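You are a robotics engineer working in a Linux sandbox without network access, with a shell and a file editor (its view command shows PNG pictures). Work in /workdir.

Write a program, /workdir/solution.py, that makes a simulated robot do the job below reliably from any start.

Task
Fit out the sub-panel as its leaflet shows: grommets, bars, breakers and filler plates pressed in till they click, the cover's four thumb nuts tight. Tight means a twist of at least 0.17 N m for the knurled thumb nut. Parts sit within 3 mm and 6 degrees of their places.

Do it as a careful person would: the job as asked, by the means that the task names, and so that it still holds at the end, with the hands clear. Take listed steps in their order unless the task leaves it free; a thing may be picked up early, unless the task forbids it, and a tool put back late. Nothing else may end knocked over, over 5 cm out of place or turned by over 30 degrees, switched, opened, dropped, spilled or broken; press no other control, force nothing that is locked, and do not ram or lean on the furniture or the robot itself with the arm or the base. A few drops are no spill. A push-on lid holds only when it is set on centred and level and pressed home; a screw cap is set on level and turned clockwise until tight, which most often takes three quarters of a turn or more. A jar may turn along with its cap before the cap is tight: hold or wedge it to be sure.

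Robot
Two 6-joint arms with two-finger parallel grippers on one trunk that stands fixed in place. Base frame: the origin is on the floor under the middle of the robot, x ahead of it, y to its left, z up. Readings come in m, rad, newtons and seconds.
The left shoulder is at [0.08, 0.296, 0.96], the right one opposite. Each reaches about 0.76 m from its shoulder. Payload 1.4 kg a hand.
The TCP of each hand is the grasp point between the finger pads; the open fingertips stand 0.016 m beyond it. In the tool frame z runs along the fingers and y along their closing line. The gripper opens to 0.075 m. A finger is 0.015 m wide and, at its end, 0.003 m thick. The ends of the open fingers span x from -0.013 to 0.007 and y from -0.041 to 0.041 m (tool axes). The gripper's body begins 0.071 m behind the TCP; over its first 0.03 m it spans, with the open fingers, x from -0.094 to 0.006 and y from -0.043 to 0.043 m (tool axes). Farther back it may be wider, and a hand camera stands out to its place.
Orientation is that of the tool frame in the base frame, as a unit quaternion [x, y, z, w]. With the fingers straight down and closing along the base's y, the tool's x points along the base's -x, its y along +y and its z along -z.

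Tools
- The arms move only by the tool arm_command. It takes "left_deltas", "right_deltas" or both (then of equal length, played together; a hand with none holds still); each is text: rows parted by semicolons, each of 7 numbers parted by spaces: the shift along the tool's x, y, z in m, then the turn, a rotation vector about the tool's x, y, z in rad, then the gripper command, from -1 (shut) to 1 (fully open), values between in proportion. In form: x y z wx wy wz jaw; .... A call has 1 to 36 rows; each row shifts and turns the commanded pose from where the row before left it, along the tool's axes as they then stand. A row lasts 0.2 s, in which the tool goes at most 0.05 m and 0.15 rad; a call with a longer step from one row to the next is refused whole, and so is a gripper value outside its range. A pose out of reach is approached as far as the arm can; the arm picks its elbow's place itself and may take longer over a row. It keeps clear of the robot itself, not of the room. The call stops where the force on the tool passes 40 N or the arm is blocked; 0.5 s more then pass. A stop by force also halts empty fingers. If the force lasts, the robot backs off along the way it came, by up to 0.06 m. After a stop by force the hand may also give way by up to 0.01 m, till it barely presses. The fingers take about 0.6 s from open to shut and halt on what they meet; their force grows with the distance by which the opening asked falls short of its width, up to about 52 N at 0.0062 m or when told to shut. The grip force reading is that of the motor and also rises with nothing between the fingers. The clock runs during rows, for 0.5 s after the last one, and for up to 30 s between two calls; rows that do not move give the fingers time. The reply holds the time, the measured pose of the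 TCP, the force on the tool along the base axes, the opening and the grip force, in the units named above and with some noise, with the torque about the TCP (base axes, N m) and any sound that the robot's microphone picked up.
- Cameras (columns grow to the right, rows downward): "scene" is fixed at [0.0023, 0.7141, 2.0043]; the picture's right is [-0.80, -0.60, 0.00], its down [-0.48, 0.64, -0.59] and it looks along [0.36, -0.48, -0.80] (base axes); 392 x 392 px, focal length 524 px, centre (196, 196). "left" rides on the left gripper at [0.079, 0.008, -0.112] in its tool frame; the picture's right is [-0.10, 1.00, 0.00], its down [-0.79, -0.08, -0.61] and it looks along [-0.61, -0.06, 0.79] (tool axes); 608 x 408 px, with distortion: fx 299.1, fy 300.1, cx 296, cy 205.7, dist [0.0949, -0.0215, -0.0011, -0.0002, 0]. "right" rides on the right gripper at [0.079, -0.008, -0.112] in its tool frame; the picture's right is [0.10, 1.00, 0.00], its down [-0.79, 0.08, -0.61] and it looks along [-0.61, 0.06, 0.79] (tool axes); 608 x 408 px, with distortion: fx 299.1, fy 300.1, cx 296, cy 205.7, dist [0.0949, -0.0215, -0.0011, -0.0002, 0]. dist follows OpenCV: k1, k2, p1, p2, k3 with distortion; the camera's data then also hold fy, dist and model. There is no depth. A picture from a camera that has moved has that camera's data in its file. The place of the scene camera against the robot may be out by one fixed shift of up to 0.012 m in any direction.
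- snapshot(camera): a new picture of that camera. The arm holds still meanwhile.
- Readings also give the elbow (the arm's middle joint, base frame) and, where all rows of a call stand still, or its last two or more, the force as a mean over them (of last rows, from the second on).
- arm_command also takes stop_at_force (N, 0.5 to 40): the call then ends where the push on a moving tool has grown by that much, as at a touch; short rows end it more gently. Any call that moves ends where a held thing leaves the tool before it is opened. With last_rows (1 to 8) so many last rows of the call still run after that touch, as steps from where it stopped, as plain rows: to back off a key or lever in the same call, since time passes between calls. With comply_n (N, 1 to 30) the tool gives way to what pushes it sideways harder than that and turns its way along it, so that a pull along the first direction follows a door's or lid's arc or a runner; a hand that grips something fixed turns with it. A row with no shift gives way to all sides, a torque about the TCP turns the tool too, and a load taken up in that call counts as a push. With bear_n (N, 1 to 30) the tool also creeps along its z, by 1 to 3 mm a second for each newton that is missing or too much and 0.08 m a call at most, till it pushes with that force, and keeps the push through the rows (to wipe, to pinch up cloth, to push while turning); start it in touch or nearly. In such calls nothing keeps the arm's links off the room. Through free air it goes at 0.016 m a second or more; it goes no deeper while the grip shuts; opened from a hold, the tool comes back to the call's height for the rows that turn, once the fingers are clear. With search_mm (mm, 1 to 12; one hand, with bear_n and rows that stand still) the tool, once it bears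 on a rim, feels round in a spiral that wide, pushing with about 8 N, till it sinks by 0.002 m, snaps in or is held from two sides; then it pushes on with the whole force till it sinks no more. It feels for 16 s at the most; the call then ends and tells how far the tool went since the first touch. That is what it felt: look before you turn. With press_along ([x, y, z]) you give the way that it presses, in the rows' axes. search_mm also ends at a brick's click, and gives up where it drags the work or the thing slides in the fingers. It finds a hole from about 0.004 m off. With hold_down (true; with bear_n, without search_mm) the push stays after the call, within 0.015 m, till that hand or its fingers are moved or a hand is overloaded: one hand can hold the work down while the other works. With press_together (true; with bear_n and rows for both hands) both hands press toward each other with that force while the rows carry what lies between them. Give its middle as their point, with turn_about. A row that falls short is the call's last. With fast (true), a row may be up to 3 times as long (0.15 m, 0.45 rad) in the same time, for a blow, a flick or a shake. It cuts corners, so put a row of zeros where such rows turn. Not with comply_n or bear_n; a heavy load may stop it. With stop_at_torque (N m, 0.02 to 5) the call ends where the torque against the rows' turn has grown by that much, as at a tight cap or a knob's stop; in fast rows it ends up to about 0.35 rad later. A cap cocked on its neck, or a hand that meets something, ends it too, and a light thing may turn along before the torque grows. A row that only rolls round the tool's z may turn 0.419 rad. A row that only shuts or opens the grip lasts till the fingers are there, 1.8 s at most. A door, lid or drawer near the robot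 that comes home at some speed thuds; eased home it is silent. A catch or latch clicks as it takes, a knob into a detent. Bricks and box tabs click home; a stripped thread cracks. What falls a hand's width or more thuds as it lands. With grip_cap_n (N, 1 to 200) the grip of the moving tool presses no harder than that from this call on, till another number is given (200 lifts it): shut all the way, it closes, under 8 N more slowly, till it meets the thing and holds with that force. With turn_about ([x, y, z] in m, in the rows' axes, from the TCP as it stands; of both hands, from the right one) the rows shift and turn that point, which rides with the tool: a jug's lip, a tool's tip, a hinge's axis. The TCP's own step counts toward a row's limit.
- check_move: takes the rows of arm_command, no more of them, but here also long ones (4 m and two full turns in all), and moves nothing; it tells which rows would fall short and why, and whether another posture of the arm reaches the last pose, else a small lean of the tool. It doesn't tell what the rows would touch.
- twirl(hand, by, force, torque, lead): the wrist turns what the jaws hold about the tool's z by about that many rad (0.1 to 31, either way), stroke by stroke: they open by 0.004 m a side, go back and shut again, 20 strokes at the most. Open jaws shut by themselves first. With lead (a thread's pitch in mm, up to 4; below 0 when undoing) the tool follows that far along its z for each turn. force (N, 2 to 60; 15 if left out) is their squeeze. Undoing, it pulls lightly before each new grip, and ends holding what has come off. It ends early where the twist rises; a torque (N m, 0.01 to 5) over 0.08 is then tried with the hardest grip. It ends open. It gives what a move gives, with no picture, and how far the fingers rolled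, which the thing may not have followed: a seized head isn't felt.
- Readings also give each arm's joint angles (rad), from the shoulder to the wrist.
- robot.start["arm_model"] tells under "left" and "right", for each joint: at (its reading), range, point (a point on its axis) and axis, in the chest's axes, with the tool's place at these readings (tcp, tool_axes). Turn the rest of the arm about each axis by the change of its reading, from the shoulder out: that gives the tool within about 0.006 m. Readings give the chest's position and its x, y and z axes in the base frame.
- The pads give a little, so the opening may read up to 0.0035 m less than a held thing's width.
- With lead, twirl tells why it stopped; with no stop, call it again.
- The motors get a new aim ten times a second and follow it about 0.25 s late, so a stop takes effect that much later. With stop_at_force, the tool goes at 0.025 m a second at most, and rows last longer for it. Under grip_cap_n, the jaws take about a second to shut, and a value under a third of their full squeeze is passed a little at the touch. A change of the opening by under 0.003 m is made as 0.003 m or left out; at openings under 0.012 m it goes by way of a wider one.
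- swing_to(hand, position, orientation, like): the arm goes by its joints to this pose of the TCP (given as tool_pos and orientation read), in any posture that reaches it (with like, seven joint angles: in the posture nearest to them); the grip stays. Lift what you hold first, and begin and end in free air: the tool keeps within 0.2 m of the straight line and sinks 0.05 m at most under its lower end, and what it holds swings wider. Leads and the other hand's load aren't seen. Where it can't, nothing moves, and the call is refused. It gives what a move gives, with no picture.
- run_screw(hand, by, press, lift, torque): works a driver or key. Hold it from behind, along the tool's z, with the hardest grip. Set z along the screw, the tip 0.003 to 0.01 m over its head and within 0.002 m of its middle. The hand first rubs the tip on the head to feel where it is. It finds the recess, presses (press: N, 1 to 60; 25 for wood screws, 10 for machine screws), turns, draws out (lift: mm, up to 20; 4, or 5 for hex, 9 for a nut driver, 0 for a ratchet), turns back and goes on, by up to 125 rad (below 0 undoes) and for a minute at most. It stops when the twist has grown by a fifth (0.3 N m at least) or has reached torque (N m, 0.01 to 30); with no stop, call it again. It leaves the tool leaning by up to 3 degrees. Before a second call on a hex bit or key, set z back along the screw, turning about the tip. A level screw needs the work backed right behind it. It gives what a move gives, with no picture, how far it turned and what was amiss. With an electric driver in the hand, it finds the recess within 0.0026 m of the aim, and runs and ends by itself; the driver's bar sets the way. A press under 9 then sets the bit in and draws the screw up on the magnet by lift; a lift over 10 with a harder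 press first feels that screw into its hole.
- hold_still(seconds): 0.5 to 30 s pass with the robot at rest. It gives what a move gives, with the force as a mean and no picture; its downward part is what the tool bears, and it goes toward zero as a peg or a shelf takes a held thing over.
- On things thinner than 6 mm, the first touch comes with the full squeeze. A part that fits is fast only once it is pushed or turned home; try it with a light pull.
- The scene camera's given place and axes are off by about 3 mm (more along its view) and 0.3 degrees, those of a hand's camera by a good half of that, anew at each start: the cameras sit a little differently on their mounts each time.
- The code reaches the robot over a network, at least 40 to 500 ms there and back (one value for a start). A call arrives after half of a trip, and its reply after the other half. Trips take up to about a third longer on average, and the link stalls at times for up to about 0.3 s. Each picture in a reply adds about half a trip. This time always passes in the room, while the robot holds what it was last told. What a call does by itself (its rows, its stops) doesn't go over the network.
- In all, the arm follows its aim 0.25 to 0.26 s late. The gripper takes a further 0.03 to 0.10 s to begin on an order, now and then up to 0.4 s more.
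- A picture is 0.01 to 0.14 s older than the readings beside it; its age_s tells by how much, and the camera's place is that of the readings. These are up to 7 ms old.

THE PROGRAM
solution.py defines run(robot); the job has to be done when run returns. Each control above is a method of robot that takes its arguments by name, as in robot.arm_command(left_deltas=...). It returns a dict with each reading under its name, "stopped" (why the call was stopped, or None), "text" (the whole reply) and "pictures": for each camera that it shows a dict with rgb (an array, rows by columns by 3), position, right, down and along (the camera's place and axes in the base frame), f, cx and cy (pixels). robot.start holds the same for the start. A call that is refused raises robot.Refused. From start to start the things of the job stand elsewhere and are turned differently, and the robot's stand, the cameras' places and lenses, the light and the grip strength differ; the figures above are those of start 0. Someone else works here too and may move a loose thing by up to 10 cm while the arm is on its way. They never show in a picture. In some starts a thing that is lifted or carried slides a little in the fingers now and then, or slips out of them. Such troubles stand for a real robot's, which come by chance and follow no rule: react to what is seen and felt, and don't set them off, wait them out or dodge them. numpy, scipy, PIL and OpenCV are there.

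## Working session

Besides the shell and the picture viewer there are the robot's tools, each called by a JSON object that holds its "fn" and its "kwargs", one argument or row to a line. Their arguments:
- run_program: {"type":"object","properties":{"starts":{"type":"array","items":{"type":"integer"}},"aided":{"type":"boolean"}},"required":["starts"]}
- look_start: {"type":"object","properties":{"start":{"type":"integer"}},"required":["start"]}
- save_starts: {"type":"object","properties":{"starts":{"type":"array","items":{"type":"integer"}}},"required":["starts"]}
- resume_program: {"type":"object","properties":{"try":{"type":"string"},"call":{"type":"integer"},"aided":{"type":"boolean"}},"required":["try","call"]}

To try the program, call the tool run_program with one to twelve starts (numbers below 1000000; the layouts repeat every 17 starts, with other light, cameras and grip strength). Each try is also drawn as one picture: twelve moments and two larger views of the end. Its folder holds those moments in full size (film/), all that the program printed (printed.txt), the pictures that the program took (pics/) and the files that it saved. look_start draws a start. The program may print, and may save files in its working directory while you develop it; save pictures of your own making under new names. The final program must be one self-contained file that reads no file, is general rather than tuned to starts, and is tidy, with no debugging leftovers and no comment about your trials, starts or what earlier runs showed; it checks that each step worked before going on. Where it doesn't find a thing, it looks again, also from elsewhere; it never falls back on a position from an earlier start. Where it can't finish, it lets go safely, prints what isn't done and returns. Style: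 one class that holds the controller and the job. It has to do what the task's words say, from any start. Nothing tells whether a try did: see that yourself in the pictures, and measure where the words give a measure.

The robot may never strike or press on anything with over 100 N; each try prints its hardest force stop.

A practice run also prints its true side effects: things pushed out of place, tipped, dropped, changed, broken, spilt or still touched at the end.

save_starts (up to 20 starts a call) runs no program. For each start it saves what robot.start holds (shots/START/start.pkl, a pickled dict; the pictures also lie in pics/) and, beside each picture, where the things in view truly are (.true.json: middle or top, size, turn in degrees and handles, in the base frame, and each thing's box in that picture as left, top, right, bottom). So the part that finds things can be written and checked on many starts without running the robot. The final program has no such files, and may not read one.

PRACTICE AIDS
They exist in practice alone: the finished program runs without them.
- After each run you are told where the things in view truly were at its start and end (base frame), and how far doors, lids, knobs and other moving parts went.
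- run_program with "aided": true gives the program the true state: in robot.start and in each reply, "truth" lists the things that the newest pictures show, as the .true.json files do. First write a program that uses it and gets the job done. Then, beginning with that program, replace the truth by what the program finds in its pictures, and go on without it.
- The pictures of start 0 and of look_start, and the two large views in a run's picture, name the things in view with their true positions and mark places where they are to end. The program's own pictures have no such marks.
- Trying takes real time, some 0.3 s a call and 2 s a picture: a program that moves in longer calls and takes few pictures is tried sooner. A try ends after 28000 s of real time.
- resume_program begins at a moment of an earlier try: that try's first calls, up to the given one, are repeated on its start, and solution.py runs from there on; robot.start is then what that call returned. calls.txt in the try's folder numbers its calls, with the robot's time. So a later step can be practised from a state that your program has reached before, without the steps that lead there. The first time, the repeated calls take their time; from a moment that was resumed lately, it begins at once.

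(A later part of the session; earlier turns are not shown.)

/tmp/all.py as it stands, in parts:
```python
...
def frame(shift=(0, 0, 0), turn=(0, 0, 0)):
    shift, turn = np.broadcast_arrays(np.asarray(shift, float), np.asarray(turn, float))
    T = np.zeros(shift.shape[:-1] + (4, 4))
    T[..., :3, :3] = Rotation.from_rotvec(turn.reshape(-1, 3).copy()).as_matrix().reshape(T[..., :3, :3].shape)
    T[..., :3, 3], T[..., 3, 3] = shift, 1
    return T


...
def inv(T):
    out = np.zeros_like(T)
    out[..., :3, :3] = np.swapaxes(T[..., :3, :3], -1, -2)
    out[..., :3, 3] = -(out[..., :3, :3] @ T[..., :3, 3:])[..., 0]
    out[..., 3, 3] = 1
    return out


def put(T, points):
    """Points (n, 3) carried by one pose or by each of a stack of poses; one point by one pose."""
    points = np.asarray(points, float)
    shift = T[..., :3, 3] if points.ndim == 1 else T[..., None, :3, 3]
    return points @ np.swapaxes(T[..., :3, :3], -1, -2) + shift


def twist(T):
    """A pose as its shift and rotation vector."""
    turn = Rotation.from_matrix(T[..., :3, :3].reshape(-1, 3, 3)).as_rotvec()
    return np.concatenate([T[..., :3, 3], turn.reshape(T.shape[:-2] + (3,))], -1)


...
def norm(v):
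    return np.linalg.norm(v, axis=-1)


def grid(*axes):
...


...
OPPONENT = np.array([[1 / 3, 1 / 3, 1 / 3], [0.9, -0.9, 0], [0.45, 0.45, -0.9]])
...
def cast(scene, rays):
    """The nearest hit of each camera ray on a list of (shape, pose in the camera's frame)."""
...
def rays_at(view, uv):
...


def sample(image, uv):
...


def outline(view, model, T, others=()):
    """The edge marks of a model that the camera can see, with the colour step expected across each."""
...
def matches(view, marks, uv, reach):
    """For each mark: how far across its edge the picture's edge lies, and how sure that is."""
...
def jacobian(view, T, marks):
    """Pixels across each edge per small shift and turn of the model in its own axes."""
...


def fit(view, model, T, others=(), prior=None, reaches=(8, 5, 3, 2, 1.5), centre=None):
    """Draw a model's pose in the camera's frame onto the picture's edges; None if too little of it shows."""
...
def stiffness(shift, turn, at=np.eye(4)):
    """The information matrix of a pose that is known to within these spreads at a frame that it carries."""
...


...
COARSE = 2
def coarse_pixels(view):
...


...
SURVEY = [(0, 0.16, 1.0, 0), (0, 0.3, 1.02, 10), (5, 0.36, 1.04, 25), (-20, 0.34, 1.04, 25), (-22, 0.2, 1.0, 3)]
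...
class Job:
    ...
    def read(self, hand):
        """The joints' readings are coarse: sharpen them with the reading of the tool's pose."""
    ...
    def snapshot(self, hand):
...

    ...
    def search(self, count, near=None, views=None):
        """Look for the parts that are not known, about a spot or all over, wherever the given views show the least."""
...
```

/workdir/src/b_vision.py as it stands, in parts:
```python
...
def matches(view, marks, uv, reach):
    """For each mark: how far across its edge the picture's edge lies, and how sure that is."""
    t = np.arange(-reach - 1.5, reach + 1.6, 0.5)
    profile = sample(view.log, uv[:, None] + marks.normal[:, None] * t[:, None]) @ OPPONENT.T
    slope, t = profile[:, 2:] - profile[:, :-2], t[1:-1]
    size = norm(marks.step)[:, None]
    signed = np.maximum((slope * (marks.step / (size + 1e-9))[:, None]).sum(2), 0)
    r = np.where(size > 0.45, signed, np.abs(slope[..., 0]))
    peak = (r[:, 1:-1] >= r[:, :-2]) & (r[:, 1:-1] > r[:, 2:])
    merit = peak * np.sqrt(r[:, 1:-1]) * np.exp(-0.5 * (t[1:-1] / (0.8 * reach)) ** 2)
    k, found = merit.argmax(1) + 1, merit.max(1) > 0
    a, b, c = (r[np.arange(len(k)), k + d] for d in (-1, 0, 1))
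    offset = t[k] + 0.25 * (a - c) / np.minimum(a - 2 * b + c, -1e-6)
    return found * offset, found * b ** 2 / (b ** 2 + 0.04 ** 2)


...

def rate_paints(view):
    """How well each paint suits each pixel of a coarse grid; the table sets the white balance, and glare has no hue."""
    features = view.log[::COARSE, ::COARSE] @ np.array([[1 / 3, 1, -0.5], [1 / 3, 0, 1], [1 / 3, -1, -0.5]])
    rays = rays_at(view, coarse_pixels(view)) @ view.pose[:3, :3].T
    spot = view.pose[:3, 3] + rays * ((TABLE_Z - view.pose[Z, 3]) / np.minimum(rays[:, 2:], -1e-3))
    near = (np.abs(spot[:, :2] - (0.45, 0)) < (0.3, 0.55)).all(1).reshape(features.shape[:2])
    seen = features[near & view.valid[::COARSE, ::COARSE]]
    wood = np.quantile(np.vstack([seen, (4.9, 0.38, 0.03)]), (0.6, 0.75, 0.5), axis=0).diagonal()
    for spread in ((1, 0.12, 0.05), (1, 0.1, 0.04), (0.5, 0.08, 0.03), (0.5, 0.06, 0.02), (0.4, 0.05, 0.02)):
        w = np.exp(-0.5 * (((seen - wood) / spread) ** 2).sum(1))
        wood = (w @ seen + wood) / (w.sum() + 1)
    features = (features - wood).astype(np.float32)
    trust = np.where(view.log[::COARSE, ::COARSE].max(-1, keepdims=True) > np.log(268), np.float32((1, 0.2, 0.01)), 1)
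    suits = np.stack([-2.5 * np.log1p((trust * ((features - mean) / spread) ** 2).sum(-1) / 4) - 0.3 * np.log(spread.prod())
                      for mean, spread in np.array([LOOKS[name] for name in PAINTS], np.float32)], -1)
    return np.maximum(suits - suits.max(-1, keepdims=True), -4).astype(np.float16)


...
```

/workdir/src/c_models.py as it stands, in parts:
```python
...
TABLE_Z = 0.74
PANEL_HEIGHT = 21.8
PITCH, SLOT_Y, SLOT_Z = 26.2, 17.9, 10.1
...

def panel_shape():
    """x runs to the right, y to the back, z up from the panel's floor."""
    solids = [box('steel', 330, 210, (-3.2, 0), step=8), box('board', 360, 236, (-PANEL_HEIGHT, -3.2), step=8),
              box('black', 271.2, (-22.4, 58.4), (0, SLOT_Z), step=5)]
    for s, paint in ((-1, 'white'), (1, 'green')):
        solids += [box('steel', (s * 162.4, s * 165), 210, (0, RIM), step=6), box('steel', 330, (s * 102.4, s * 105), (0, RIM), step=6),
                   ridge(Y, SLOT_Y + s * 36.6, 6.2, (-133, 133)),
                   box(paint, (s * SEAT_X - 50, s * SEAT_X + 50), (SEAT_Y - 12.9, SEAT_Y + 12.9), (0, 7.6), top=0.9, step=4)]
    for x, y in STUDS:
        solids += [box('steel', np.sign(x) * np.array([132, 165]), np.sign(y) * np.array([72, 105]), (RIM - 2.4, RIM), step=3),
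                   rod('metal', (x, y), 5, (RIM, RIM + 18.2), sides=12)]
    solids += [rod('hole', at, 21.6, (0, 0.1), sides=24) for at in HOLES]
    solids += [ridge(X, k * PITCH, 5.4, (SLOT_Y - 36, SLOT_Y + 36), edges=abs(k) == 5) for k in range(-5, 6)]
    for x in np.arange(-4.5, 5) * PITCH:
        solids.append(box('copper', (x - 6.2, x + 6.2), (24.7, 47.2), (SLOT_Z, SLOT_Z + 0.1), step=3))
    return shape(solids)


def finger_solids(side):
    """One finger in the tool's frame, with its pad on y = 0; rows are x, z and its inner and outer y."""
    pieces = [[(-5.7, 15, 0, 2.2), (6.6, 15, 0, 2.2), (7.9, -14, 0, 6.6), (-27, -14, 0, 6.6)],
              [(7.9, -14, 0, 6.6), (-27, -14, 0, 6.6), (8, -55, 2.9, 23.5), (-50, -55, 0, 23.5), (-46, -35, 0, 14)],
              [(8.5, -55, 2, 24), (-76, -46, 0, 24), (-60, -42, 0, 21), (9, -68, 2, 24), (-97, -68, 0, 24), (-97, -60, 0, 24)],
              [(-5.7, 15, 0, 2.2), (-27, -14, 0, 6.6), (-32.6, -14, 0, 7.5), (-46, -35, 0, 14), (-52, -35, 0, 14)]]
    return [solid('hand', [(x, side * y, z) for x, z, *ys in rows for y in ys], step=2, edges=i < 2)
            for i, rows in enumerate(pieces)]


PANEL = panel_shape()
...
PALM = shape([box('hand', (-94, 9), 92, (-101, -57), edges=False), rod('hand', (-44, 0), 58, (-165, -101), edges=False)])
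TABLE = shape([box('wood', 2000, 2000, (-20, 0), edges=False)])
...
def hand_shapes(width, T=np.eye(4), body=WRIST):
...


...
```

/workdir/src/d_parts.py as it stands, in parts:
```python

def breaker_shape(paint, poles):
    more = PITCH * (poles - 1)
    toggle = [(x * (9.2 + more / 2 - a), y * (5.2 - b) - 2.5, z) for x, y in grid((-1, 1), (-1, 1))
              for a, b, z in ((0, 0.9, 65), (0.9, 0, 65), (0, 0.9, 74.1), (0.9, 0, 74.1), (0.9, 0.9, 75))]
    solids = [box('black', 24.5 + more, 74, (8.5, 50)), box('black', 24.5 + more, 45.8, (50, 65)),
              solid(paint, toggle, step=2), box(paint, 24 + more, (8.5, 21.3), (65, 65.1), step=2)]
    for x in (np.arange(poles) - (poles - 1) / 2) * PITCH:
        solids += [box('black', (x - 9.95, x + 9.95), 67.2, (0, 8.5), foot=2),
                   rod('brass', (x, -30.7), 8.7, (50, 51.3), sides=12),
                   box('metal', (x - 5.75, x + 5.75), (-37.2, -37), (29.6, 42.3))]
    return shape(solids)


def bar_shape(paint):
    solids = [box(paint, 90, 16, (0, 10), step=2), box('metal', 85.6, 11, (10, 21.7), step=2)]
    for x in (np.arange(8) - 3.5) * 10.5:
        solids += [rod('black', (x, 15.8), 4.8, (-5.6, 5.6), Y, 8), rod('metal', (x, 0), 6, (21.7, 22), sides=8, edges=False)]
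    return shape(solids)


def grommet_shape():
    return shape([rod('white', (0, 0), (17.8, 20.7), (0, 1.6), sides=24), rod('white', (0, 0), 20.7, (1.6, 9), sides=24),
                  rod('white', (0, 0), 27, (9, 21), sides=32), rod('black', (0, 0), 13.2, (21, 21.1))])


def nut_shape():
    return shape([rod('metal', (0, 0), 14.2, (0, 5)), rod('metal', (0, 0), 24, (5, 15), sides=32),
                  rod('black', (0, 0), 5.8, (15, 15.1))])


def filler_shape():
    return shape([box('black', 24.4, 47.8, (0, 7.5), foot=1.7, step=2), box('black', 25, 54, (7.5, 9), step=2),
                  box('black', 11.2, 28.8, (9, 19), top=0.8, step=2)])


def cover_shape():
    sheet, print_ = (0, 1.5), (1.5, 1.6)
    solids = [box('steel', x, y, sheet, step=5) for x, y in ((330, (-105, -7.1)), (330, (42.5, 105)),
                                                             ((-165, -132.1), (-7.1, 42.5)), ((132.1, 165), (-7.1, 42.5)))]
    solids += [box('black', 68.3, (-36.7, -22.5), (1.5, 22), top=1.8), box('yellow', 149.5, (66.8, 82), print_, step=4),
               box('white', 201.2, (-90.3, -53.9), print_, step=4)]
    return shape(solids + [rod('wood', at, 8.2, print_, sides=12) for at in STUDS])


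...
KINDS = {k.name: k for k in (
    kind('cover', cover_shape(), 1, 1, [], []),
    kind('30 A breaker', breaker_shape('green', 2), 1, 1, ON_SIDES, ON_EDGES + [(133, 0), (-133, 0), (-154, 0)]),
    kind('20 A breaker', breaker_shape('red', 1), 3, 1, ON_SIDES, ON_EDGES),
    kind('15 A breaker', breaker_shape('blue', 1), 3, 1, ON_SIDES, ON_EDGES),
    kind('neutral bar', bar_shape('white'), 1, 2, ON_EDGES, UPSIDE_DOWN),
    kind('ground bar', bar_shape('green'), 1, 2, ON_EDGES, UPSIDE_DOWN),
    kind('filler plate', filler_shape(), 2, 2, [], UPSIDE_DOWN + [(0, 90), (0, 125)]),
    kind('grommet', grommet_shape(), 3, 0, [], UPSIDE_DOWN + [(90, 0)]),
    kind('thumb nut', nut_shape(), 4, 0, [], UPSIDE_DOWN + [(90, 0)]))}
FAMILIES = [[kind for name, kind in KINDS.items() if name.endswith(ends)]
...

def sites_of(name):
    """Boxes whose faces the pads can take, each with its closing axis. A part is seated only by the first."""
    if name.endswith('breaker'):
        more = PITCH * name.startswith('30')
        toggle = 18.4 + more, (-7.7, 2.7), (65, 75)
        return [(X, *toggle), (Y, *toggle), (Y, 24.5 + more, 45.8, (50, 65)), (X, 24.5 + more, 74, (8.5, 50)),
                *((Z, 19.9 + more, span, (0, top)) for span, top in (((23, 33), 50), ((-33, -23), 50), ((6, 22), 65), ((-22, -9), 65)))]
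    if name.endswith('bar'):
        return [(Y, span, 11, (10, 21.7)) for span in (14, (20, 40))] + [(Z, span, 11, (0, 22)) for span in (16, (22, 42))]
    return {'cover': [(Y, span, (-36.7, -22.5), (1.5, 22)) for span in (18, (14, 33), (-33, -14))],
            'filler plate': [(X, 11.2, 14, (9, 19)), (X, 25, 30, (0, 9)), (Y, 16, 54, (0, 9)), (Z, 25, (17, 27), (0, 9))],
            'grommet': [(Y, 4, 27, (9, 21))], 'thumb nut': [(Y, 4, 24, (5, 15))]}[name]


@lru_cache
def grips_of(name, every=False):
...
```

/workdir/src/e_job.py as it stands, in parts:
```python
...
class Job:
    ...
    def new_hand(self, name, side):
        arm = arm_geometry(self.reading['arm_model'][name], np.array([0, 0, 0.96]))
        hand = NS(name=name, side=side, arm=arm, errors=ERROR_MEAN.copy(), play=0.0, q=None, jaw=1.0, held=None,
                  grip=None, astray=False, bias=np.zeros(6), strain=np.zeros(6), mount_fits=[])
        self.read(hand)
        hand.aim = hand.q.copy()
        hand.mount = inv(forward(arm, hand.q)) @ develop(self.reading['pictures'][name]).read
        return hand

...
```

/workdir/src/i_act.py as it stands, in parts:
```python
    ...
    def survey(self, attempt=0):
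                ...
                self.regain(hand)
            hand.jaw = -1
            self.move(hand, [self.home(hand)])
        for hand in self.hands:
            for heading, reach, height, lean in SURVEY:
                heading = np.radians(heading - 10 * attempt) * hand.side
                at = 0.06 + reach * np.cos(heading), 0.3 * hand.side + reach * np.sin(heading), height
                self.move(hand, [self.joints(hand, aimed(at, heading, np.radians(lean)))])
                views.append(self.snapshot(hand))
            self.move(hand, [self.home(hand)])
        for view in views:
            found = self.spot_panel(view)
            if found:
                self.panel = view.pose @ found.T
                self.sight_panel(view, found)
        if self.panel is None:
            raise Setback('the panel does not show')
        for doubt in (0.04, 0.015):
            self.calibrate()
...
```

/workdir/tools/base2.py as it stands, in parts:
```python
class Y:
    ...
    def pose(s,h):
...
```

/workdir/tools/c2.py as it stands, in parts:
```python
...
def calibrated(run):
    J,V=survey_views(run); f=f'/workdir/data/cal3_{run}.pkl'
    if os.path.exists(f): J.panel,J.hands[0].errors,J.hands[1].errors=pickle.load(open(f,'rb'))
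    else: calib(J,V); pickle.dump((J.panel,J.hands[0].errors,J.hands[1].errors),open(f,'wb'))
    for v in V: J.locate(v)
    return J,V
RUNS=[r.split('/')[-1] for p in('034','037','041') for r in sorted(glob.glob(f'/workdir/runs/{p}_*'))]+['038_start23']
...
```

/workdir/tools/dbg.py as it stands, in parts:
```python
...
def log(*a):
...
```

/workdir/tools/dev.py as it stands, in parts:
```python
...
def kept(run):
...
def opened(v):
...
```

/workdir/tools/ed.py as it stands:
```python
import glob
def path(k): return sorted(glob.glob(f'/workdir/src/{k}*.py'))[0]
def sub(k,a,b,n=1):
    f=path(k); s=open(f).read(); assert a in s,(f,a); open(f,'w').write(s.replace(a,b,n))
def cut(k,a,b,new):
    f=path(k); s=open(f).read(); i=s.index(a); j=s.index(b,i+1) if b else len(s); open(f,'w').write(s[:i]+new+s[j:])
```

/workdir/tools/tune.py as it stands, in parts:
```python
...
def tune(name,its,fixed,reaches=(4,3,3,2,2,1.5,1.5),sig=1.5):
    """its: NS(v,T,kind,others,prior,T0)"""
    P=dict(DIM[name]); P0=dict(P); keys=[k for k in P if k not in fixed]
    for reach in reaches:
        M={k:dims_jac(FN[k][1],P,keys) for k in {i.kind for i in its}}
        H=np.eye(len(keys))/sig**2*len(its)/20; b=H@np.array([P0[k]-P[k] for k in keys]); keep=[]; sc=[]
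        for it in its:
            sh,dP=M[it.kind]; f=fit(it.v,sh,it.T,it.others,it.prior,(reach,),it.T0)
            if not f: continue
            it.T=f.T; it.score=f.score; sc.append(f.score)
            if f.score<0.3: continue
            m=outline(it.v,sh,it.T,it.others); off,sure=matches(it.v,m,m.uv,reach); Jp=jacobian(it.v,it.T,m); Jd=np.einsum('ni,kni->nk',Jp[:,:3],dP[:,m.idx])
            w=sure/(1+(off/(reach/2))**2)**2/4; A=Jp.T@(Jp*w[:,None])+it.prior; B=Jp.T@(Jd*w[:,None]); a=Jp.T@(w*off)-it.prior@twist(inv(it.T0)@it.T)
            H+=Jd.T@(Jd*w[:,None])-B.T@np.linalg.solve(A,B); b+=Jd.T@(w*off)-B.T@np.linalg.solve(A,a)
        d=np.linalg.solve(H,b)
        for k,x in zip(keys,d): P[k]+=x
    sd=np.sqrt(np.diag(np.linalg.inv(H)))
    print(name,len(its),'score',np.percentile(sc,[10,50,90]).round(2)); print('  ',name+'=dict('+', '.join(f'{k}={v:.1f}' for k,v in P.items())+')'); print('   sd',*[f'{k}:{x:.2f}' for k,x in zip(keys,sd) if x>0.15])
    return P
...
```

```bash
cd /workdir/tools; cat > /tmp/e.py <<'E'
from ed import *
sub('b','''    """For each mark: how far across its edge the picture's edge lies, and how sure that is."""
    t = np.arange(-reach - 1.5, reach + 1.6, 0.5)
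    profile = sample(view.log, uv[:, None] + marks.normal[:, None] * t[:, None]) @ OPPONENT.T
''','''    """For each mark: how far across its edge the picture's edge lies, and how sure that is.

    A lens blurs light, not its logarithm, so each profile is bent back; it keeps its span."""
    t = np.arange(-reach - 1.5, reach + 1.6, 0.5)
    profile = sample(view.log, uv[:, None] + marks.normal[:, None] * t[:, None])
    span = np.ptp(profile, axis=1, keepdims=True) + 1e-3
    profile = np.exp(1.4 * (profile - profile.max(1, keepdims=True))) * span / -np.expm1(-1.4 * span) @ OPPONENT.T
''')
E
PYTHONPATH=. python3 /tmp/e.py
cat > retune.py <<'E'
# retune.py name : tune numeric literals of a shape function against kept views
from dev import *
import re, build
from scipy.spatial import cKDTree
SRC=open('/workdir/src/c_models.py').read()+open('/workdir/src/d_parts.py').read()
def text(*fns): return ''.join(re.search(r'^def %s\(.*?\n\n\n'%f,SRC,re.S|re.M)[0] for f in fns)
SPEC=dict(
 panel=(SRC[SRC.index('PANEL_HEIGHT ='):SRC.index('def finger_solids')],'26.2 17.9 10.1 75 81 65 64.1 147.2 87.3 61.6 14.5 15.9 3.2 360 236 21.8 271.2 22.4 58.4 162.4 102.4 36.6 6.2 133 50 12.9 7.6 132 72 2.4 18.2 21.6 5.4 36 24.7 47.2',{'panel':'panel_shape()'}),
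 breaker=(text('breaker_shape'),'9.2 5.2 2.5 65 74.1 24.5 8.5 50 45.8 24 21.3 9.95 67.2 30.7 8.7 51.3 5.75 29.6 42.3',{'30 A breaker':"breaker_shape('green',2)",'20 A breaker':"breaker_shape('red',1)",'15 A breaker':"breaker_shape('blue',1)"}),
 bar=(text('bar_shape'),'16 10 85.6 11 21.7 10.5 15.8 4.8',{'neutral bar':"bar_shape('white')",'ground bar':"bar_shape('green')"}),
 grommet=(text('grommet_shape'),'17.8 20.7 1.6 9 13.2',{'grommet':'grommet_shape()'}),
 nut=(text('nut_shape'),'14.2 5.8',{'thumb nut':'nut_shape()'}),
 filler=(text('filler_shape'),'24.4 47.8 7.5 1.7 25 9 11.2 28.8',{'filler plate':'filler_shape()'}),
 cover=(text('cover_shape'),'7.1 42.5 132.1 68.3 36.7 22.5 22 149.5 66.8 82 201.2 90.3 53.9 8.2',{'cover':'cover_shape()'}))
name=sys.argv[1]; src,keys,calls=SPEC[name]; keys=keys.split()
def shapes(P,kind):
    s=re.sub(r'(?<![\w.=])\d+(\.\d+)?(?![\w.])',lambda m:repr(float(P[m[0]])) if m[0] in P else m[0],src); G=dict(globals()); exec(s,G); return eval(calls[kind],G)
def dims_jac(P,kind):
    sh=shapes(P,kind); key=lambda s: np.c_[s.marks[:,:3]*1000,(s.marks[:,6:9]+s.marks[:,9:])*300,s.owner*1000.]; dP=[]
    for k in keys:
        s2=shapes({**P,k:P[k]+0.05},kind); j=cKDTree(key(s2)).query(key(sh))[1]; d=s2.marks[j,:3]-sh.marks[:,:3]; t=sh.marks[:,3:6]; d-=t*(d*t).sum(1)[:,None]; d[np.linalg.norm(d,axis=1)>3e-4]=0; dP.append(d/0.05)
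    return sh,np.array(dP)
its=[]; rnd=np.random.default_rng(0)
for run in [r.split('/')[-1] for r in sorted(glob.glob('/workdir/runs/038_*'))]+['041_start43','041_start47','041_start48','041_start34']:
    mine=[]
    for v in kept(run):
        if v.tag not in (('survey','hover','search','inspect') if name=='panel' else ('inspect','hover','offer','laid','nut','stood')): continue
        b=inv(v.pose); things=[(PANEL,b@v.panel)]+[(KINDS[n].model,b@T) for n,T in v.parts]; names=['panel']+[n for n,T in v.parts]
        for i,n in enumerate(names):
            m,T=things[i]; c=put(T,(m.low+m.high)/2)
            if n in calls and norm(c)<(0.4 if name in('panel','cover') else 0.22) and c[2]>0 and (np.abs(c[:2]/c[2])<(0.8,0.55)).all():
                hs=[x for _,H,w,_ in v.hands for x in hand_shapes(w,b@H,PALM)]
                others=[t for k,t in enumerate(things) if k!=i and norm(t[1][:3,3]-T[:3,3])<0.13+0.12*(not i or not k or name=='cover')]+hs+[(TABLE,b@frame((0,0,TABLE_Z-0.003)))]
                mine.append(NS(v=v,T=T,T0=T,kind=n,others=others,prior=stiffness(0.004,0.03,frame((m.low+m.high)/2))))
    n=0
    for k in rnd.permutation(len(mine)):
        it=mine[k]; it.v=opened(NS(**vars(it.v))); del it.v.rgb
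        f=fit(it.v,PANEL if name=='panel' else KINDS[it.kind].model,it.T,it.others,it.prior,(6,3,1.5))
        if f and f.score>0.45 and f.count>(500 if name=='panel' else 40): it.T=f.T; its.append(it); n+=1
        else: it.v=None
        if n>=(7 if name=='panel' else 10): break
P={k:float(k) for k in keys}; P0=dict(P)
for reach in (2.5,2,2,1.5,1.5):
    M={k:dims_jac(P,k) for k in {i.kind for i in its}}
    H=np.eye(len(keys))/1.0**2*len(its)/20; b=H@np.array([P0[k]-P[k] for k in keys]); sc=[]
    for it in its:
        sh,dP=M[it.kind]; f=fit(it.v,sh,it.T,it.others,it.prior,(reach,),it.T0)
        if not f: continue
        it.T=f.T; sc.append(f.score)
        m=outline(it.v,sh,it.T,it.others); off,sure=matches(it.v,m,m.uv,reach); Jp=jacobian(it.v,it.T,m); Jd=np.einsum('ni,kni->nk',Jp[:,:3],dP[:,m.idx])
        w=sure/(1+(off/(reach/2))**2)**2/4; A=Jp.T@(Jp*w[:,None])+it.prior; B=Jp.T@(Jd*w[:,None]); a=Jp.T@(w*off)-it.prior@twist(inv(it.T0)@it.T)
        H+=Jd.T@(Jd*w[:,None])-B.T@np.linalg.solve(A,B); b+=Jd.T@(w*off)-B.T@np.linalg.solve(A,a)
    d=np.linalg.solve(H,b)
    for k,x in zip(keys,d): P[k]+=1.3*x
    if reach==2.5: first=np.percentile(sc,[10,50,90]).round(2)
sd=np.sqrt(np.diag(np.linalg.inv(H)))
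print(name,len(its),'score',first,np.percentile(sc,[10,50,90]).round(2)); print('  ',*[f'{k}>{P[k]:.2f}'+(f'~{x:.1f}' if x>0.1 else '') for k,x in zip(keys,sd)])
E
./par retune.py panel breaker; ./par retune.py bar grommet; ./par retune.py nut filler; python3 retune.py cover
```

```text
panel 73 score [0.52 0.62 0.68] [0.56 0.66 0.73]
   26.2>26.23 17.9>17.76 10.1>10.00 75>75.10 81>81.03 65>65.03 64.1>64.11 147.2>147.17 87.3>87.35 61.6>61.63 14.5>14.72 15.9>16.30~0.1 3.2>3.18~0.2 360>360.37~0.2 236>236.19~0.1 21.8>22.13~0.2 271.2>271.69~0.1 22.4>22.62 58.4>58.83 162.4>162.50 102.4>102.45 36.6>36.61 6.2>5.98 133>133.16~0.2 50>50.12 12.9>13.11 7.6>7.78~0.1 132>132.33 72>72.42 2.4>1.90 18.2>18.07 21.6>22.22~0.1 5.4>5.33~0.1 36>35.97~0.5 24.7>24.95 47.2>46.91
breaker 120 score [0.51 0.58 0.67] [0.57 0.65 0.75]
   9.2>9.02 5.2>4.53 2.5>2.49 65>64.63 74.1>74.52 24.5>24.30 8.5>8.70 50>50.02~0.1 45.8>45.58 24>21.43~0.1 21.3>20.75 9.95>9.91~0.3 67.2>66.81~0.3 30.7>30.77 8.7>8.39 51.3>51.01~0.1 5.75>5.60 29.6>29.89~0.1 42.3>42.10~0.1
bar 74 score [0.55 0.68 0.79] [0.56 0.71 0.82]
   16>16.19 10>9.91 85.6>85.25~0.2 11>10.57 21.7>21.61~0.1 10.5>10.43 15.8>16.04~0.2 4.8>4.92~0.2
grommet 116 score [0.74 0.85 0.9 ] [0.74 0.86 0.92]
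   17.8>18.03~0.2 20.7>21.14~0.1 1.6>1.91~0.1 9>9.09 13.2>13.59
nut 87 score [0.49 0.58 0.74] [0.58 0.72 0.84]
   14.2>14.69~0.3 5.8>6.57
filler 73 score [0.51 0.57 0.65] [0.52 0.58 0.66]
   24.4>24.19~0.3 47.8>47.60~0.3 7.5>6.88~0.2 1.7>1.70~0.5 25>25.05 9>8.85~0.1 11.2>11.02 28.8>28.78~0.1
cover 104 score [0.57 0.63 0.72] [0.64 0.73 0.81]
   7.1>6.58 42.5>42.83 132.1>132.14 68.3>68.32~0.1 36.7>36.64 22.5>23.14 22>21.81 149.5>150.15~0.2 66.8>66.40 82>82.43 201.2>200.70~0.3 90.3>90.31 53.9>54.19 8.2>8.93~0.1
```

```bash
cd /workdir/tools; cat > /tmp/e.py <<'E'
from ed import *
import re
def swap(k,a,b,pairs):
    f=path(k); s=open(f).read(); i=s.index(a); j=s.index(b,i+1); P=dict(p.split('>') for p in pairs.split())
    open(f,'w').write(s[:i]+re.sub(r'(?<![\w.=])\d+(\.\d+)?(?![\w.])',lambda m:P.get(m[0],m[0]),s[i:j])+s[j:])
swap('c','PANEL_HEIGHT =','def finger_solids','21.8>22 17.9>17.8 10.1>10 87.3>87.35 14.5>14.7 15.9>16.3 271.2>271.6 22.4>22.6 58.4>58.8 162.4>162.5 102.4>102.5 6.2>6 12.9>13.1 7.6>7.8 132>132.3 72>72.4 2.4>1.9 18.2>18.1 21.6>22.2 5.4>5.3 24.7>25 47.2>46.9 26.2>26.23')
swap('d','def breaker_shape','def bar_shape','9.2>9 5.2>4.5 65>64.7 65.1>64.8 74.1>74.5 0.9>0.5 24.5>24.3 8.5>8.7 45.8>45.6 24>21.4 21.3>20.8 67.2>66.8 30.7>30.8 8.7>8.4 51.3>51 5.75>5.6 29.6>29.9 42.3>42.1')
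swap('d','def bar_shape','def grommet_shape','16>16.2 85.6>85.3 11>10.6 10.5>10.43 15.8>16 4.8>4.9 5.6>5.4')
swap('d','def grommet_shape','def nut_shape','17.8>18 20.7>21.1 1.6>1.9 13.2>13.6')
swap('d','def nut_shape','def filler_shape','14.2>14.7 5.8>6.6')
swap('d','def filler_shape','def cover_shape','24.4>24.2 47.8>47.6 7.5>7 11.2>11')
swap('d','def cover_shape','def lit','7.1>6.6 42.5>42.8 36.7>36.6 22.5>23.1 149.5>150.1 66.8>66.4 82>82.4 201.2>200.7 53.9>54.2 8.2>8.9')
swap('d','def sites_of','@lru_cache','18.4>18 7.7>7 2.7>2 65>64.7 24.5>24.3 45.8>45.6 8.5>8.7 11>10.6 36.7>36.6 22.5>23.1 11.2>11')
E
PYTHONPATH=. python3 /tmp/e.py; cd ..; git diff --stat 2>/dev/null; diff src_bak_041/d_parts.py src/d_parts.py | grep '^>' | cut -c1-170; grep -h closed runs/038_*/log.txt runs/041_*/log.txt | awk '{print $6, $4}' | sort -n | awk '{s[$1]=s[$1]" "$2; n[$1]++} END{for(k in s) print k, n[k], substr(s[k],1,150)}' | sort -n; cd tools; ./par retune.py panel breaker
```

```text
>     toggle = [(x * (9 + more / 2 - a), y * (4.5 - b) - 2.5, z) for x, y in grid((-1, 1), (-1, 1))
>               for a, b, z in ((0, 0.5, 64.7), (0.5, 0, 64.7), (0, 0.5, 74.5), (0.5, 0, 74.5), (0.5, 0.5, 75))]
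>     solids = [box('black', 24.3 + more, 74, (8.7, 50)), box('black', 24.3 + more, 45.6, (50, 64.7)),
>               solid(paint, toggle, step=2), box(paint, 21.4 + more, (8.7, 20.8), (64.7, 64.8), step=2)]
>         solids += [box('black', (x - 9.95, x + 9.95), 66.8, (0, 8.7), foot=2),
>                    rod('brass', (x, -30.8), 8.4, (50, 51), sides=12),
>                    box('metal', (x - 5.6, x + 5.6), (-37.2, -37), (29.9, 42.1))]
>     solids = [box(paint, 90, 16.2, (0, 10), step=2), box('metal', 85.3, 10.6, (10, 21.7), step=2)]
>     for x in (np.arange(8) - 3.5) * 10.43:
>         solids += [rod('black', (x, 16), 4.9, (-5.4, 5.4), Y, 8), rod('metal', (x, 0), 6, (21.7, 22), sides=8, edges=False)]
>     return shape([rod('white', (0, 0), (18, 21.1), (0, 1.9), sides=24), rod('white', (0, 0), 21.1, (1.9, 9), sides=24),
>                   rod('white', (0, 0), 27, (9, 21), sides=32), rod('black', (0, 0), 13.6, (21, 21.1))])
>     return shape([rod('metal', (0, 0), 14.7, (0, 5)), rod('metal', (0, 0), 24, (5, 15), sides=32),
>                   rod('black', (0, 0), 6.6, (15, 15.1))])
>     return shape([box('black', 24.2, 47.6, (0, 7), foot=1.7, step=2), box('black', 25, 54, (7, 9), step=2),
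>                   box('black', 11, 28.8, (9, 19), top=0.8, step=2)])
>     solids = [box('steel', x, y, sheet, step=5) for x, y in ((330, (-105, -6.6)), (330, (42.8, 105)),
>                                                              ((-165, -132.1), (-6.6, 42.8)), ((132.1, 165), (-6.6, 42.8)))]
>     solids += [box('black', 68.3, (-36.6, -23.1), (1.5, 22), top=1.8), box('yellow', 150.1, (66.4, 82.4), print_, step=4),
>                box('white', 200.7, (-90.3, -54.2), print_, step=4)]
>     return shape(solids + [rod('wood', at, 8.9, print_, sides=12) for at in STUDS])
>         toggle = 18 + more, (-7, 2), (64.7, 75)
>         return [(X, *toggle), (Y, *toggle), (Y, 24.3 + more, 45.6, (50, 64.7)), (X, 24.3 + more, 74, (8.7, 50)),
>                 *((Z, 19.9 + more, span, (0, top)) for span, top in (((23, 33), 50), ((-33, -23), 50), ((6, 22), 64.7), ((-22, -9), 64.7)))]
>         return [(Y, span, 10.6, (10, 21.7)) for span in (14, (20, 40))] + [(Z, span, 10.6, (0, 22)) for span in (16, (22, 42))]
>     return {'cover': [(Y, span, (-36.6, -23.1), (1.5, 22)) for span in (18, (14, 33), (-33, -14))],
>             'filler plate': [(X, 11, 14, (9, 19)), (X, 25, 30, (0, 9)), (Y, 16, 54, (0, 9)), (Z, 25, (17, 27), (0, 9))],
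10.4 2  10.1 10.2
11.0 40  0.0 0.0 0.0 0.0 0.0 10.0 10.0 10.2 10.3 9.6 9.7 9.7 9.7 9.7 9.7 9.7 9.7 9.7 9.7 9.7 9.7 9.8 9.8 9.8 9.8 9.8 9.8 9.9 9.9 9.9 9.9 9.9 9.9 9.9 9.9 9.9 9
11.2 35  10.6 10.7 10.7 10.8 10.8 10.8 10.9 10.9 10.9 10.9 10.9 10.9 10.9 10.9 10.9 10.9 10.9 11.0 11.0 11.0 11.0 11.0 11.0 11.0 11.0 11.0 11.0 11.1 11.1 11.1
14.2 18  13.6 13.7 13.7 13.7 13.7 13.8 13.8 13.8 13.8 13.8 13.8 13.8 13.8 13.8 13.8 13.9 13.9 13.9
18.4 92  17.8 17.8 17.9 17.9 17.9 17.9 17.9 17.9 17.9 17.9 17.9 17.9 17.9 17.9 17.9 17.9 17.9 17.9 17.9 17.9 18.0 18.0 18.0 18.0 18.0 18.0 18.0 18.0 18.0 18.0
22.0 33  0.0 0.0 21.8 21.9 21.9 22.0 22.0 22.0 22.0 22.0 22.0 22.0 22.0 22.1 22.1 22.1 22.1 22.1 22.1 22.1 22.1 22.1 22.1 22.1 22.2 22.2 22.2 22.2 22.2 22.3 2
24.0 50  22.0 22.0 22.0 22.1 22.1 22.1 22.1 22.1 22.2 22.3 22.3 22.3 22.3 22.4 22.4 22.4 22.4 22.4 22.4 22.4 22.4 22.4 22.4 22.4 22.4 22.4 22.4 22.5 22.5 22.5
24.5 8  24.5 24.5 24.5 24.5 24.6 24.6 24.6 24.6
27.0 63  0.0 0.0 0.0 0.0 0.0 0.0 0.0 0.0 0.0 0.0 0.0 0.0 23.8 23.8 23.8 23.9 23.9 23.9 24.0 24.1 24.1 24.1 24.1 24.2 24.2 24.3 24.3 24.5 24.7 24.8 24.8 24.9 2
44.6 16  44.4 44.4 44.4 44.5 44.5 44.5 44.5 44.5 44.5 44.6 44.8 44.8 44.9 44.9 44.9 50.6
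45.8 39  44.8 45.1 45.2 45.2 45.2 45.2 45.2 45.2 45.2 45.3 45.3 45.3 45.3 45.4 45.4 45.4 45.4 45.4 45.4 45.4 45.4 45.5 45.5 45.5 45.5 45.5 45.5 45.5 45.5 45.5
50.0 45  0.0 0.0 48.1 48.1 48.2 48.2 48.2 48.3 48.3 48.3 48.3 48.3 48.3 48.3 48.3 48.3 48.3 48.3 48.3 48.3 48.3 48.3 48.3 48.3 48.3 48.4 48.4 48.4 48.4 48.4 4
65.0 16  0.0 63.2 63.2 63.3 63.3 63.4 63.5 63.5 63.6 63.6 63.6 63.6 63.6 63.7 63.8 63.8
panel 73 score [0.56 0.62 0.69] [0.57 0.63 0.7 ]
   26.2>26.20~0.5 17.9>17.90~0.5 10.1>10.10~0.5 75>75.11 81>81.04 65>65.01 64.1>64.07 147.2>147.01 87.3>87.30~0.5 61.6>61.66 14.5>14.50~0.5 15.9>15.90~0.5 3.2>3.15~0.2 360>360.43~0.2 236>236.18~0.1 21.8>21.80~0.5 271.2>271.20~0.5 22.4>22.40~0.5 58.4>58.40~0.5 162.4>162.40~0.5 102.4>102.40~0.5 36.6>36.65 6.2>6.20~0.5 133>133.17~0.2 50>50.11 12.9>12.90~0.5 7.6>7.60~0.5 132>132.00~0.5 72>72.00~0.5 2.4>2.40~0.5 18.2>18.20~0.5 21.6>21.60~0.5 5.4>5.40~0.5 36>35.98~0.5 24.7>24.70~0.5 47.2>47.20~0.5
breaker 120 score [0.55 0.64 0.72] [0.54 0.64 0.72]
   9.2>9.20~0.4 5.2>5.20~0.4 2.5>2.52 65>65.00~0.4 74.1>74.10~0.4 24.5>24.50~0.4 8.5>8.50~0.4 50>50.00 45.8>45.80~0.4 24>24.00~0.4 21.3>21.30~0.4 9.95>9.89~0.3 67.2>67.20~0.4 30.7>30.70~0.4 8.7>8.73 51.3>51.30~0.4 5.75>5.75~0.4 29.6>29.60~0.4 42.3>42.30~0.4
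```

```bash
cd /workdir/tools; cat > /tmp/e.py <<'E'
from ed import *
sub('d','(-7, 2), (64.7, 75)','(-7.5, 2.5), (64.7, 75)')
cut('b','def rate_paints','    trust = np.where','''def tones(view):
    """Lightness, warmth and greenness of each pixel of a coarse grid."""
    return view.log[::COARSE, ::COARSE] @ np.array([[1 / 3, 1, -0.5], [1 / 3, 0, 1], [1 / 3, -1, -0.5]])


def wood_tone(views, usual=None):
    """The commonest warm tone where the views look onto the table, or the commonest one near a usual tone."""
    seen = []
    for view in views:
        rays = rays_at(view, coarse_pixels(view)) @ view.pose[:3, :3].T
        spot = view.pose[:3, 3] + rays * ((TABLE_Z - view.pose[Z, 3]) / np.minimum(rays[:, 2:], -1e-3))
        near = (np.abs(spot[:, :2] - (0.42, 0)) < (0.24, 0.55)).all(1) & view.valid[::COARSE, ::COARSE].ravel()
        seen.append(tones(view).reshape(-1, 3)[near])
    seen = np.vstack(seen)
    wood = start = np.quantile(seen, (0.6, 0.85, 0.5), axis=0).diagonal() if usual is None else usual
    for spread in ((1, 0.08, 0.05), (1, 0.06, 0.03), (0.5, 0.06, 0.02), (0.4, 0.05, 0.02), (0.3, 0.05, 0.02)):
        w = np.exp(-0.5 * (((seen - wood) / spread) ** 2).sum(1))
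        wood = (w @ seen + 200 * start) / (w.sum() + 200)
    return wood


def rate_paints(view):
    """How well each paint suits each pixel of a coarse grid; the table sets the white balance, and glare has no hue."""
    features = (tones(view) - wood_tone([view], view.hand.wood)).astype(np.float32)
''')
sub('i_act','''                views.append(self.snapshot(hand))
''','''                views.append(self.snapshot(hand))
            hand.wood = wood_tone(views[-len(SURVEY):])
''')
sub('e','grip=None, astray','grip=None, wood=None, astray')
E
PYTHONPATH=. python3 /tmp/e.py
sed -i 's/^    return J,V$/    for h in J.hands: h.wood=wood_tone([v for v in V if v.hand is h])\n    return J,V/' c1.py
cat > c7.py <<'E'
from c2 import *
for run in RUNS[int(sys.argv[1])::2]:
    J,V=calibrated(run); s=run[4:]
    for h in J.hands:
        E=[];T=[]
        for v in V:
            if v.hand is not h: continue
            b=inv(v.pose); r=rays_at(v,coarse_pixels(v)); hit=cast([(TABLE,b@frame((0,0,TABLE_Z))),(PANEL,b@J.panel)],r); P=put(inv(J.panel)@v.pose,r*hit.depth[:,None])
            k=(hit.thing==0)&(np.abs(P[:,0])<0.52)&(P[:,1]>-0.22)&(P[:,1]<0.1)&v.valid[::2,::2].ravel(); t=tones(v).reshape(-1,3)[k]
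            if len(t)>3000:
                t=t[t[:,1]>np.quantile(t[:,1],0.9)-0.17]; T.append(np.median(t,0)); E.append(wood_tone([v],h.wood)-T[-1])
        E=np.array(E); s+=f' | {h.wood.round(2)} sd{np.std(T,0).round(2)} err{E[np.abs(E).argmax(0),range(3)].round(2)}'
    print(s,flush=True)
E
./par c7.py 0 1
```

```text
start17 | [4.89 0.4  0.02] sd[0.15 0.01 0.  ] err[ 0.11  0.01 -0.02] | [4.94 0.33 0.02] sd[0.11 0.02 0.  ] err[-0.09 -0.02 -0.03]
start19 | [5.14 0.27 0.03] sd[0.15 0.02 0.  ] err[0.15 0.07 0.01] | [5.09 0.29 0.03] sd[0.09 0.01 0.  ] err[-0.08 -0.02 -0.  ]
start21 | [5.18 0.34 0.01] sd[0.15 0.02 0.  ] err[ 0.09 -0.03  0.  ] | [5.18 0.41 0.02] sd[0.07 0.02 0.  ] err[ 0.07 -0.01 -0.02]
start23 | [5.03 0.33 0.03] sd[0.07 0.01 0.  ] err[0.04 0.02 0.  ] | [5.03 0.27 0.05] sd[0.02 0.01 0.  ] err[-0.03 -0.01  0.  ]
start25 | [5.07 0.41 0.02] sd[0.08 0.03 0.  ] err[-0.05  0.03  0.  ] | [5.07 0.45 0.04] sd[0.09 0.01 0.  ] err[-0.07  0.01 -0.  ]
start27 | [5.12 0.39 0.04] sd[0.02 0.01 0.01] err[ 0.06 -0.02 -0.  ] | [4.97 0.57 0.04] sd[0.06 0.05 0.  ] err[-0.03 -0.04 -0.01]
start29 | [4.93 0.26 0.02] sd[0.07 0.01 0.  ] err[-0.09  0.03  0.  ] | [4.93 0.33 0.04] sd[0.09 0.03 0.  ] err[-0.16  0.03  0.  ]
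start31 | [4.91 0.4  0.02] sd[0.03 0.02 0.  ] err[0.04 0.05 0.01] | [5.01 0.37 0.02] sd[0.06 0.06 0.01] err[0.07 0.08 0.02]
start33 | [4.97 0.3  0.03] sd[0.05 0.   0.  ] err[-0.01 -0.01  0.  ] | [5.06 0.36 0.02] sd[0.08 0.01 0.  ] err[ 0.06 -0.01 -0.  ]
start36 | [5.06 0.33 0.05] sd[0.1  0.02 0.  ] err[0.22 0.04 0.01] | [5.07 0.4  0.04] sd[0.05 0.02 0.  ] err[-0.07  0.02  0.  ]
start34 | [4.97 0.4  0.03] sd[0.11 0.01 0.  ] err[ 0.11  0.02 -0.02] | [5.06 0.42 0.02] sd[0.11 0.02 0.  ] err[ 0.07 -0.02 -0.03]
start40 | [5.01 0.33 0.03] sd[0.08 0.01 0.  ] err[0.03 0.02 0.  ] | [4.88 0.32 0.04] sd[0.09 0.   0.  ] err[ 0.06 -0.01  0.  ]
start43 | [5.31 0.37 0.05] sd[0.05 0.02 0.  ] err[-0.06  0.03 -0.01] | [5.09 0.38 0.03] sd[0.06 0.02 0.  ] err[-0.08 -0.01 -0.02]
start47 | [5.06 0.37 0.03] sd[0.04 0.01 0.  ] err[-0.03  0.01  0.  ] | [5.12 0.34 0.05] sd[0.03 0.04 0.01] err[-0.06  0.05  0.01]
start23 | [5.01 0.33 0.03] sd[0.08 0.01 0.  ] err[0.04 0.02 0.  ] | [5.04 0.27 0.05] sd[0.05 0.01 0.  ] err[-0.04 -0.01  0.  ]
start18 | [5.17 0.35 0.02] sd[0.09 0.01 0.  ] err[ 0.03  0.02 -0.01] | [5.15 0.35 0.01] sd[0.09 0.03 0.  ] err[-0.09  0.02 -0.03]
start20 | [5.08 0.39 0.03] sd[0.07 0.01 0.  ] err[0.03 0.02 0.01] | [5.13 0.42 0.03] sd[0.08 0.02 0.  ] err[-0.08  0.02  0.01]
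start22 | [5.01 0.32 0.03] sd[0.05 0.01 0.  ] err[-0.06  0.02 -0.01] | [5.06 0.33 0.03] sd[0.07 0.03 0.  ] err[-0.07 -0.02 -0.02]
start24 | [5.12 0.35 0.03] sd[0.08 0.01 0.  ] err[0.07 0.01 0.  ] | [4.94 0.45 0.03] sd[0.14 0.03 0.  ] err[ 0.15 -0.01 -0.01]
start26 | [5.04 0.35 0.04] sd[0.07 0.02 0.  ] err[-0.05  0.03 -0.01] | [5.12 0.46 0.03] sd[0.13 0.03 0.  ] err[-0.2   0.03 -0.02]
start28 | [ 5.07  0.62 -0.01] sd[0.06 0.02 0.  ] err[-0.04  0.02 -0.  ] | [5.04 0.4  0.03] sd[0.1  0.01 0.  ] err[ 0.07 -0.03 -0.  ]
start30 | [4.98 0.28 0.03] sd[0.01 0.01 0.  ] err[-0.04  0.01  0.  ] | [5.15 0.36 0.03] sd[0.07 0.03 0.  ] err[-0.07  0.03  0.01]
start32 | [4.99 0.31 0.03] sd[0.07 0.01 0.  ] err[-0.05  0.01 -0.  ] | [5.08 0.43 0.02] sd[0.04 0.01 0.  ] err[ 0.05 -0.02 -0.  ]
start35 | [5.07 0.37 0.01] sd[0.03 0.01 0.  ] err[-0.08  0.02 -0.02] | [5.03 0.4  0.03] sd[0.04 0.02 0.  ] err[-0.14  0.01 -0.03]
start39 | [5.15 0.38 0.05] sd[0.14 0.02 0.  ] err[-0.21  0.04 -0.02] | [4.96 0.39 0.04] sd[0.12 0.04 0.  ] err[-0.05 -0.01 -0.02]
start37 | [5.14 0.37 0.04] sd[0.09 0.01 0.  ] err[0.03 0.02 0.01] | [5.25 0.39 0.05] sd[0.08 0.01 0.  ] err[-0.06  0.02  0.01]
start42 | [5.17 0.38 0.04] sd[0.09 0.03 0.  ] err[-0.1   0.03  0.  ] | [5.   0.5  0.03] sd[0.09 0.01 0.  ] err[-0.08 -0.01 -0.  ]
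start45 | [4.94 0.34 0.02] sd[0.13 0.01 0.  ] err[-0.05  0.02  0.  ] | [4.93 0.37 0.01] sd[0.18 0.03 0.  ] err[ 0.11 -0.03 -0.  ]
start48 | [4.93 0.36 0.04] sd[0.05 0.01 0.  ] err[-0.03  0.04  0.01] | [4.91 0.35 0.05] sd[0.04 0.05 0.01] err[-0.06  0.06  0.01]
```

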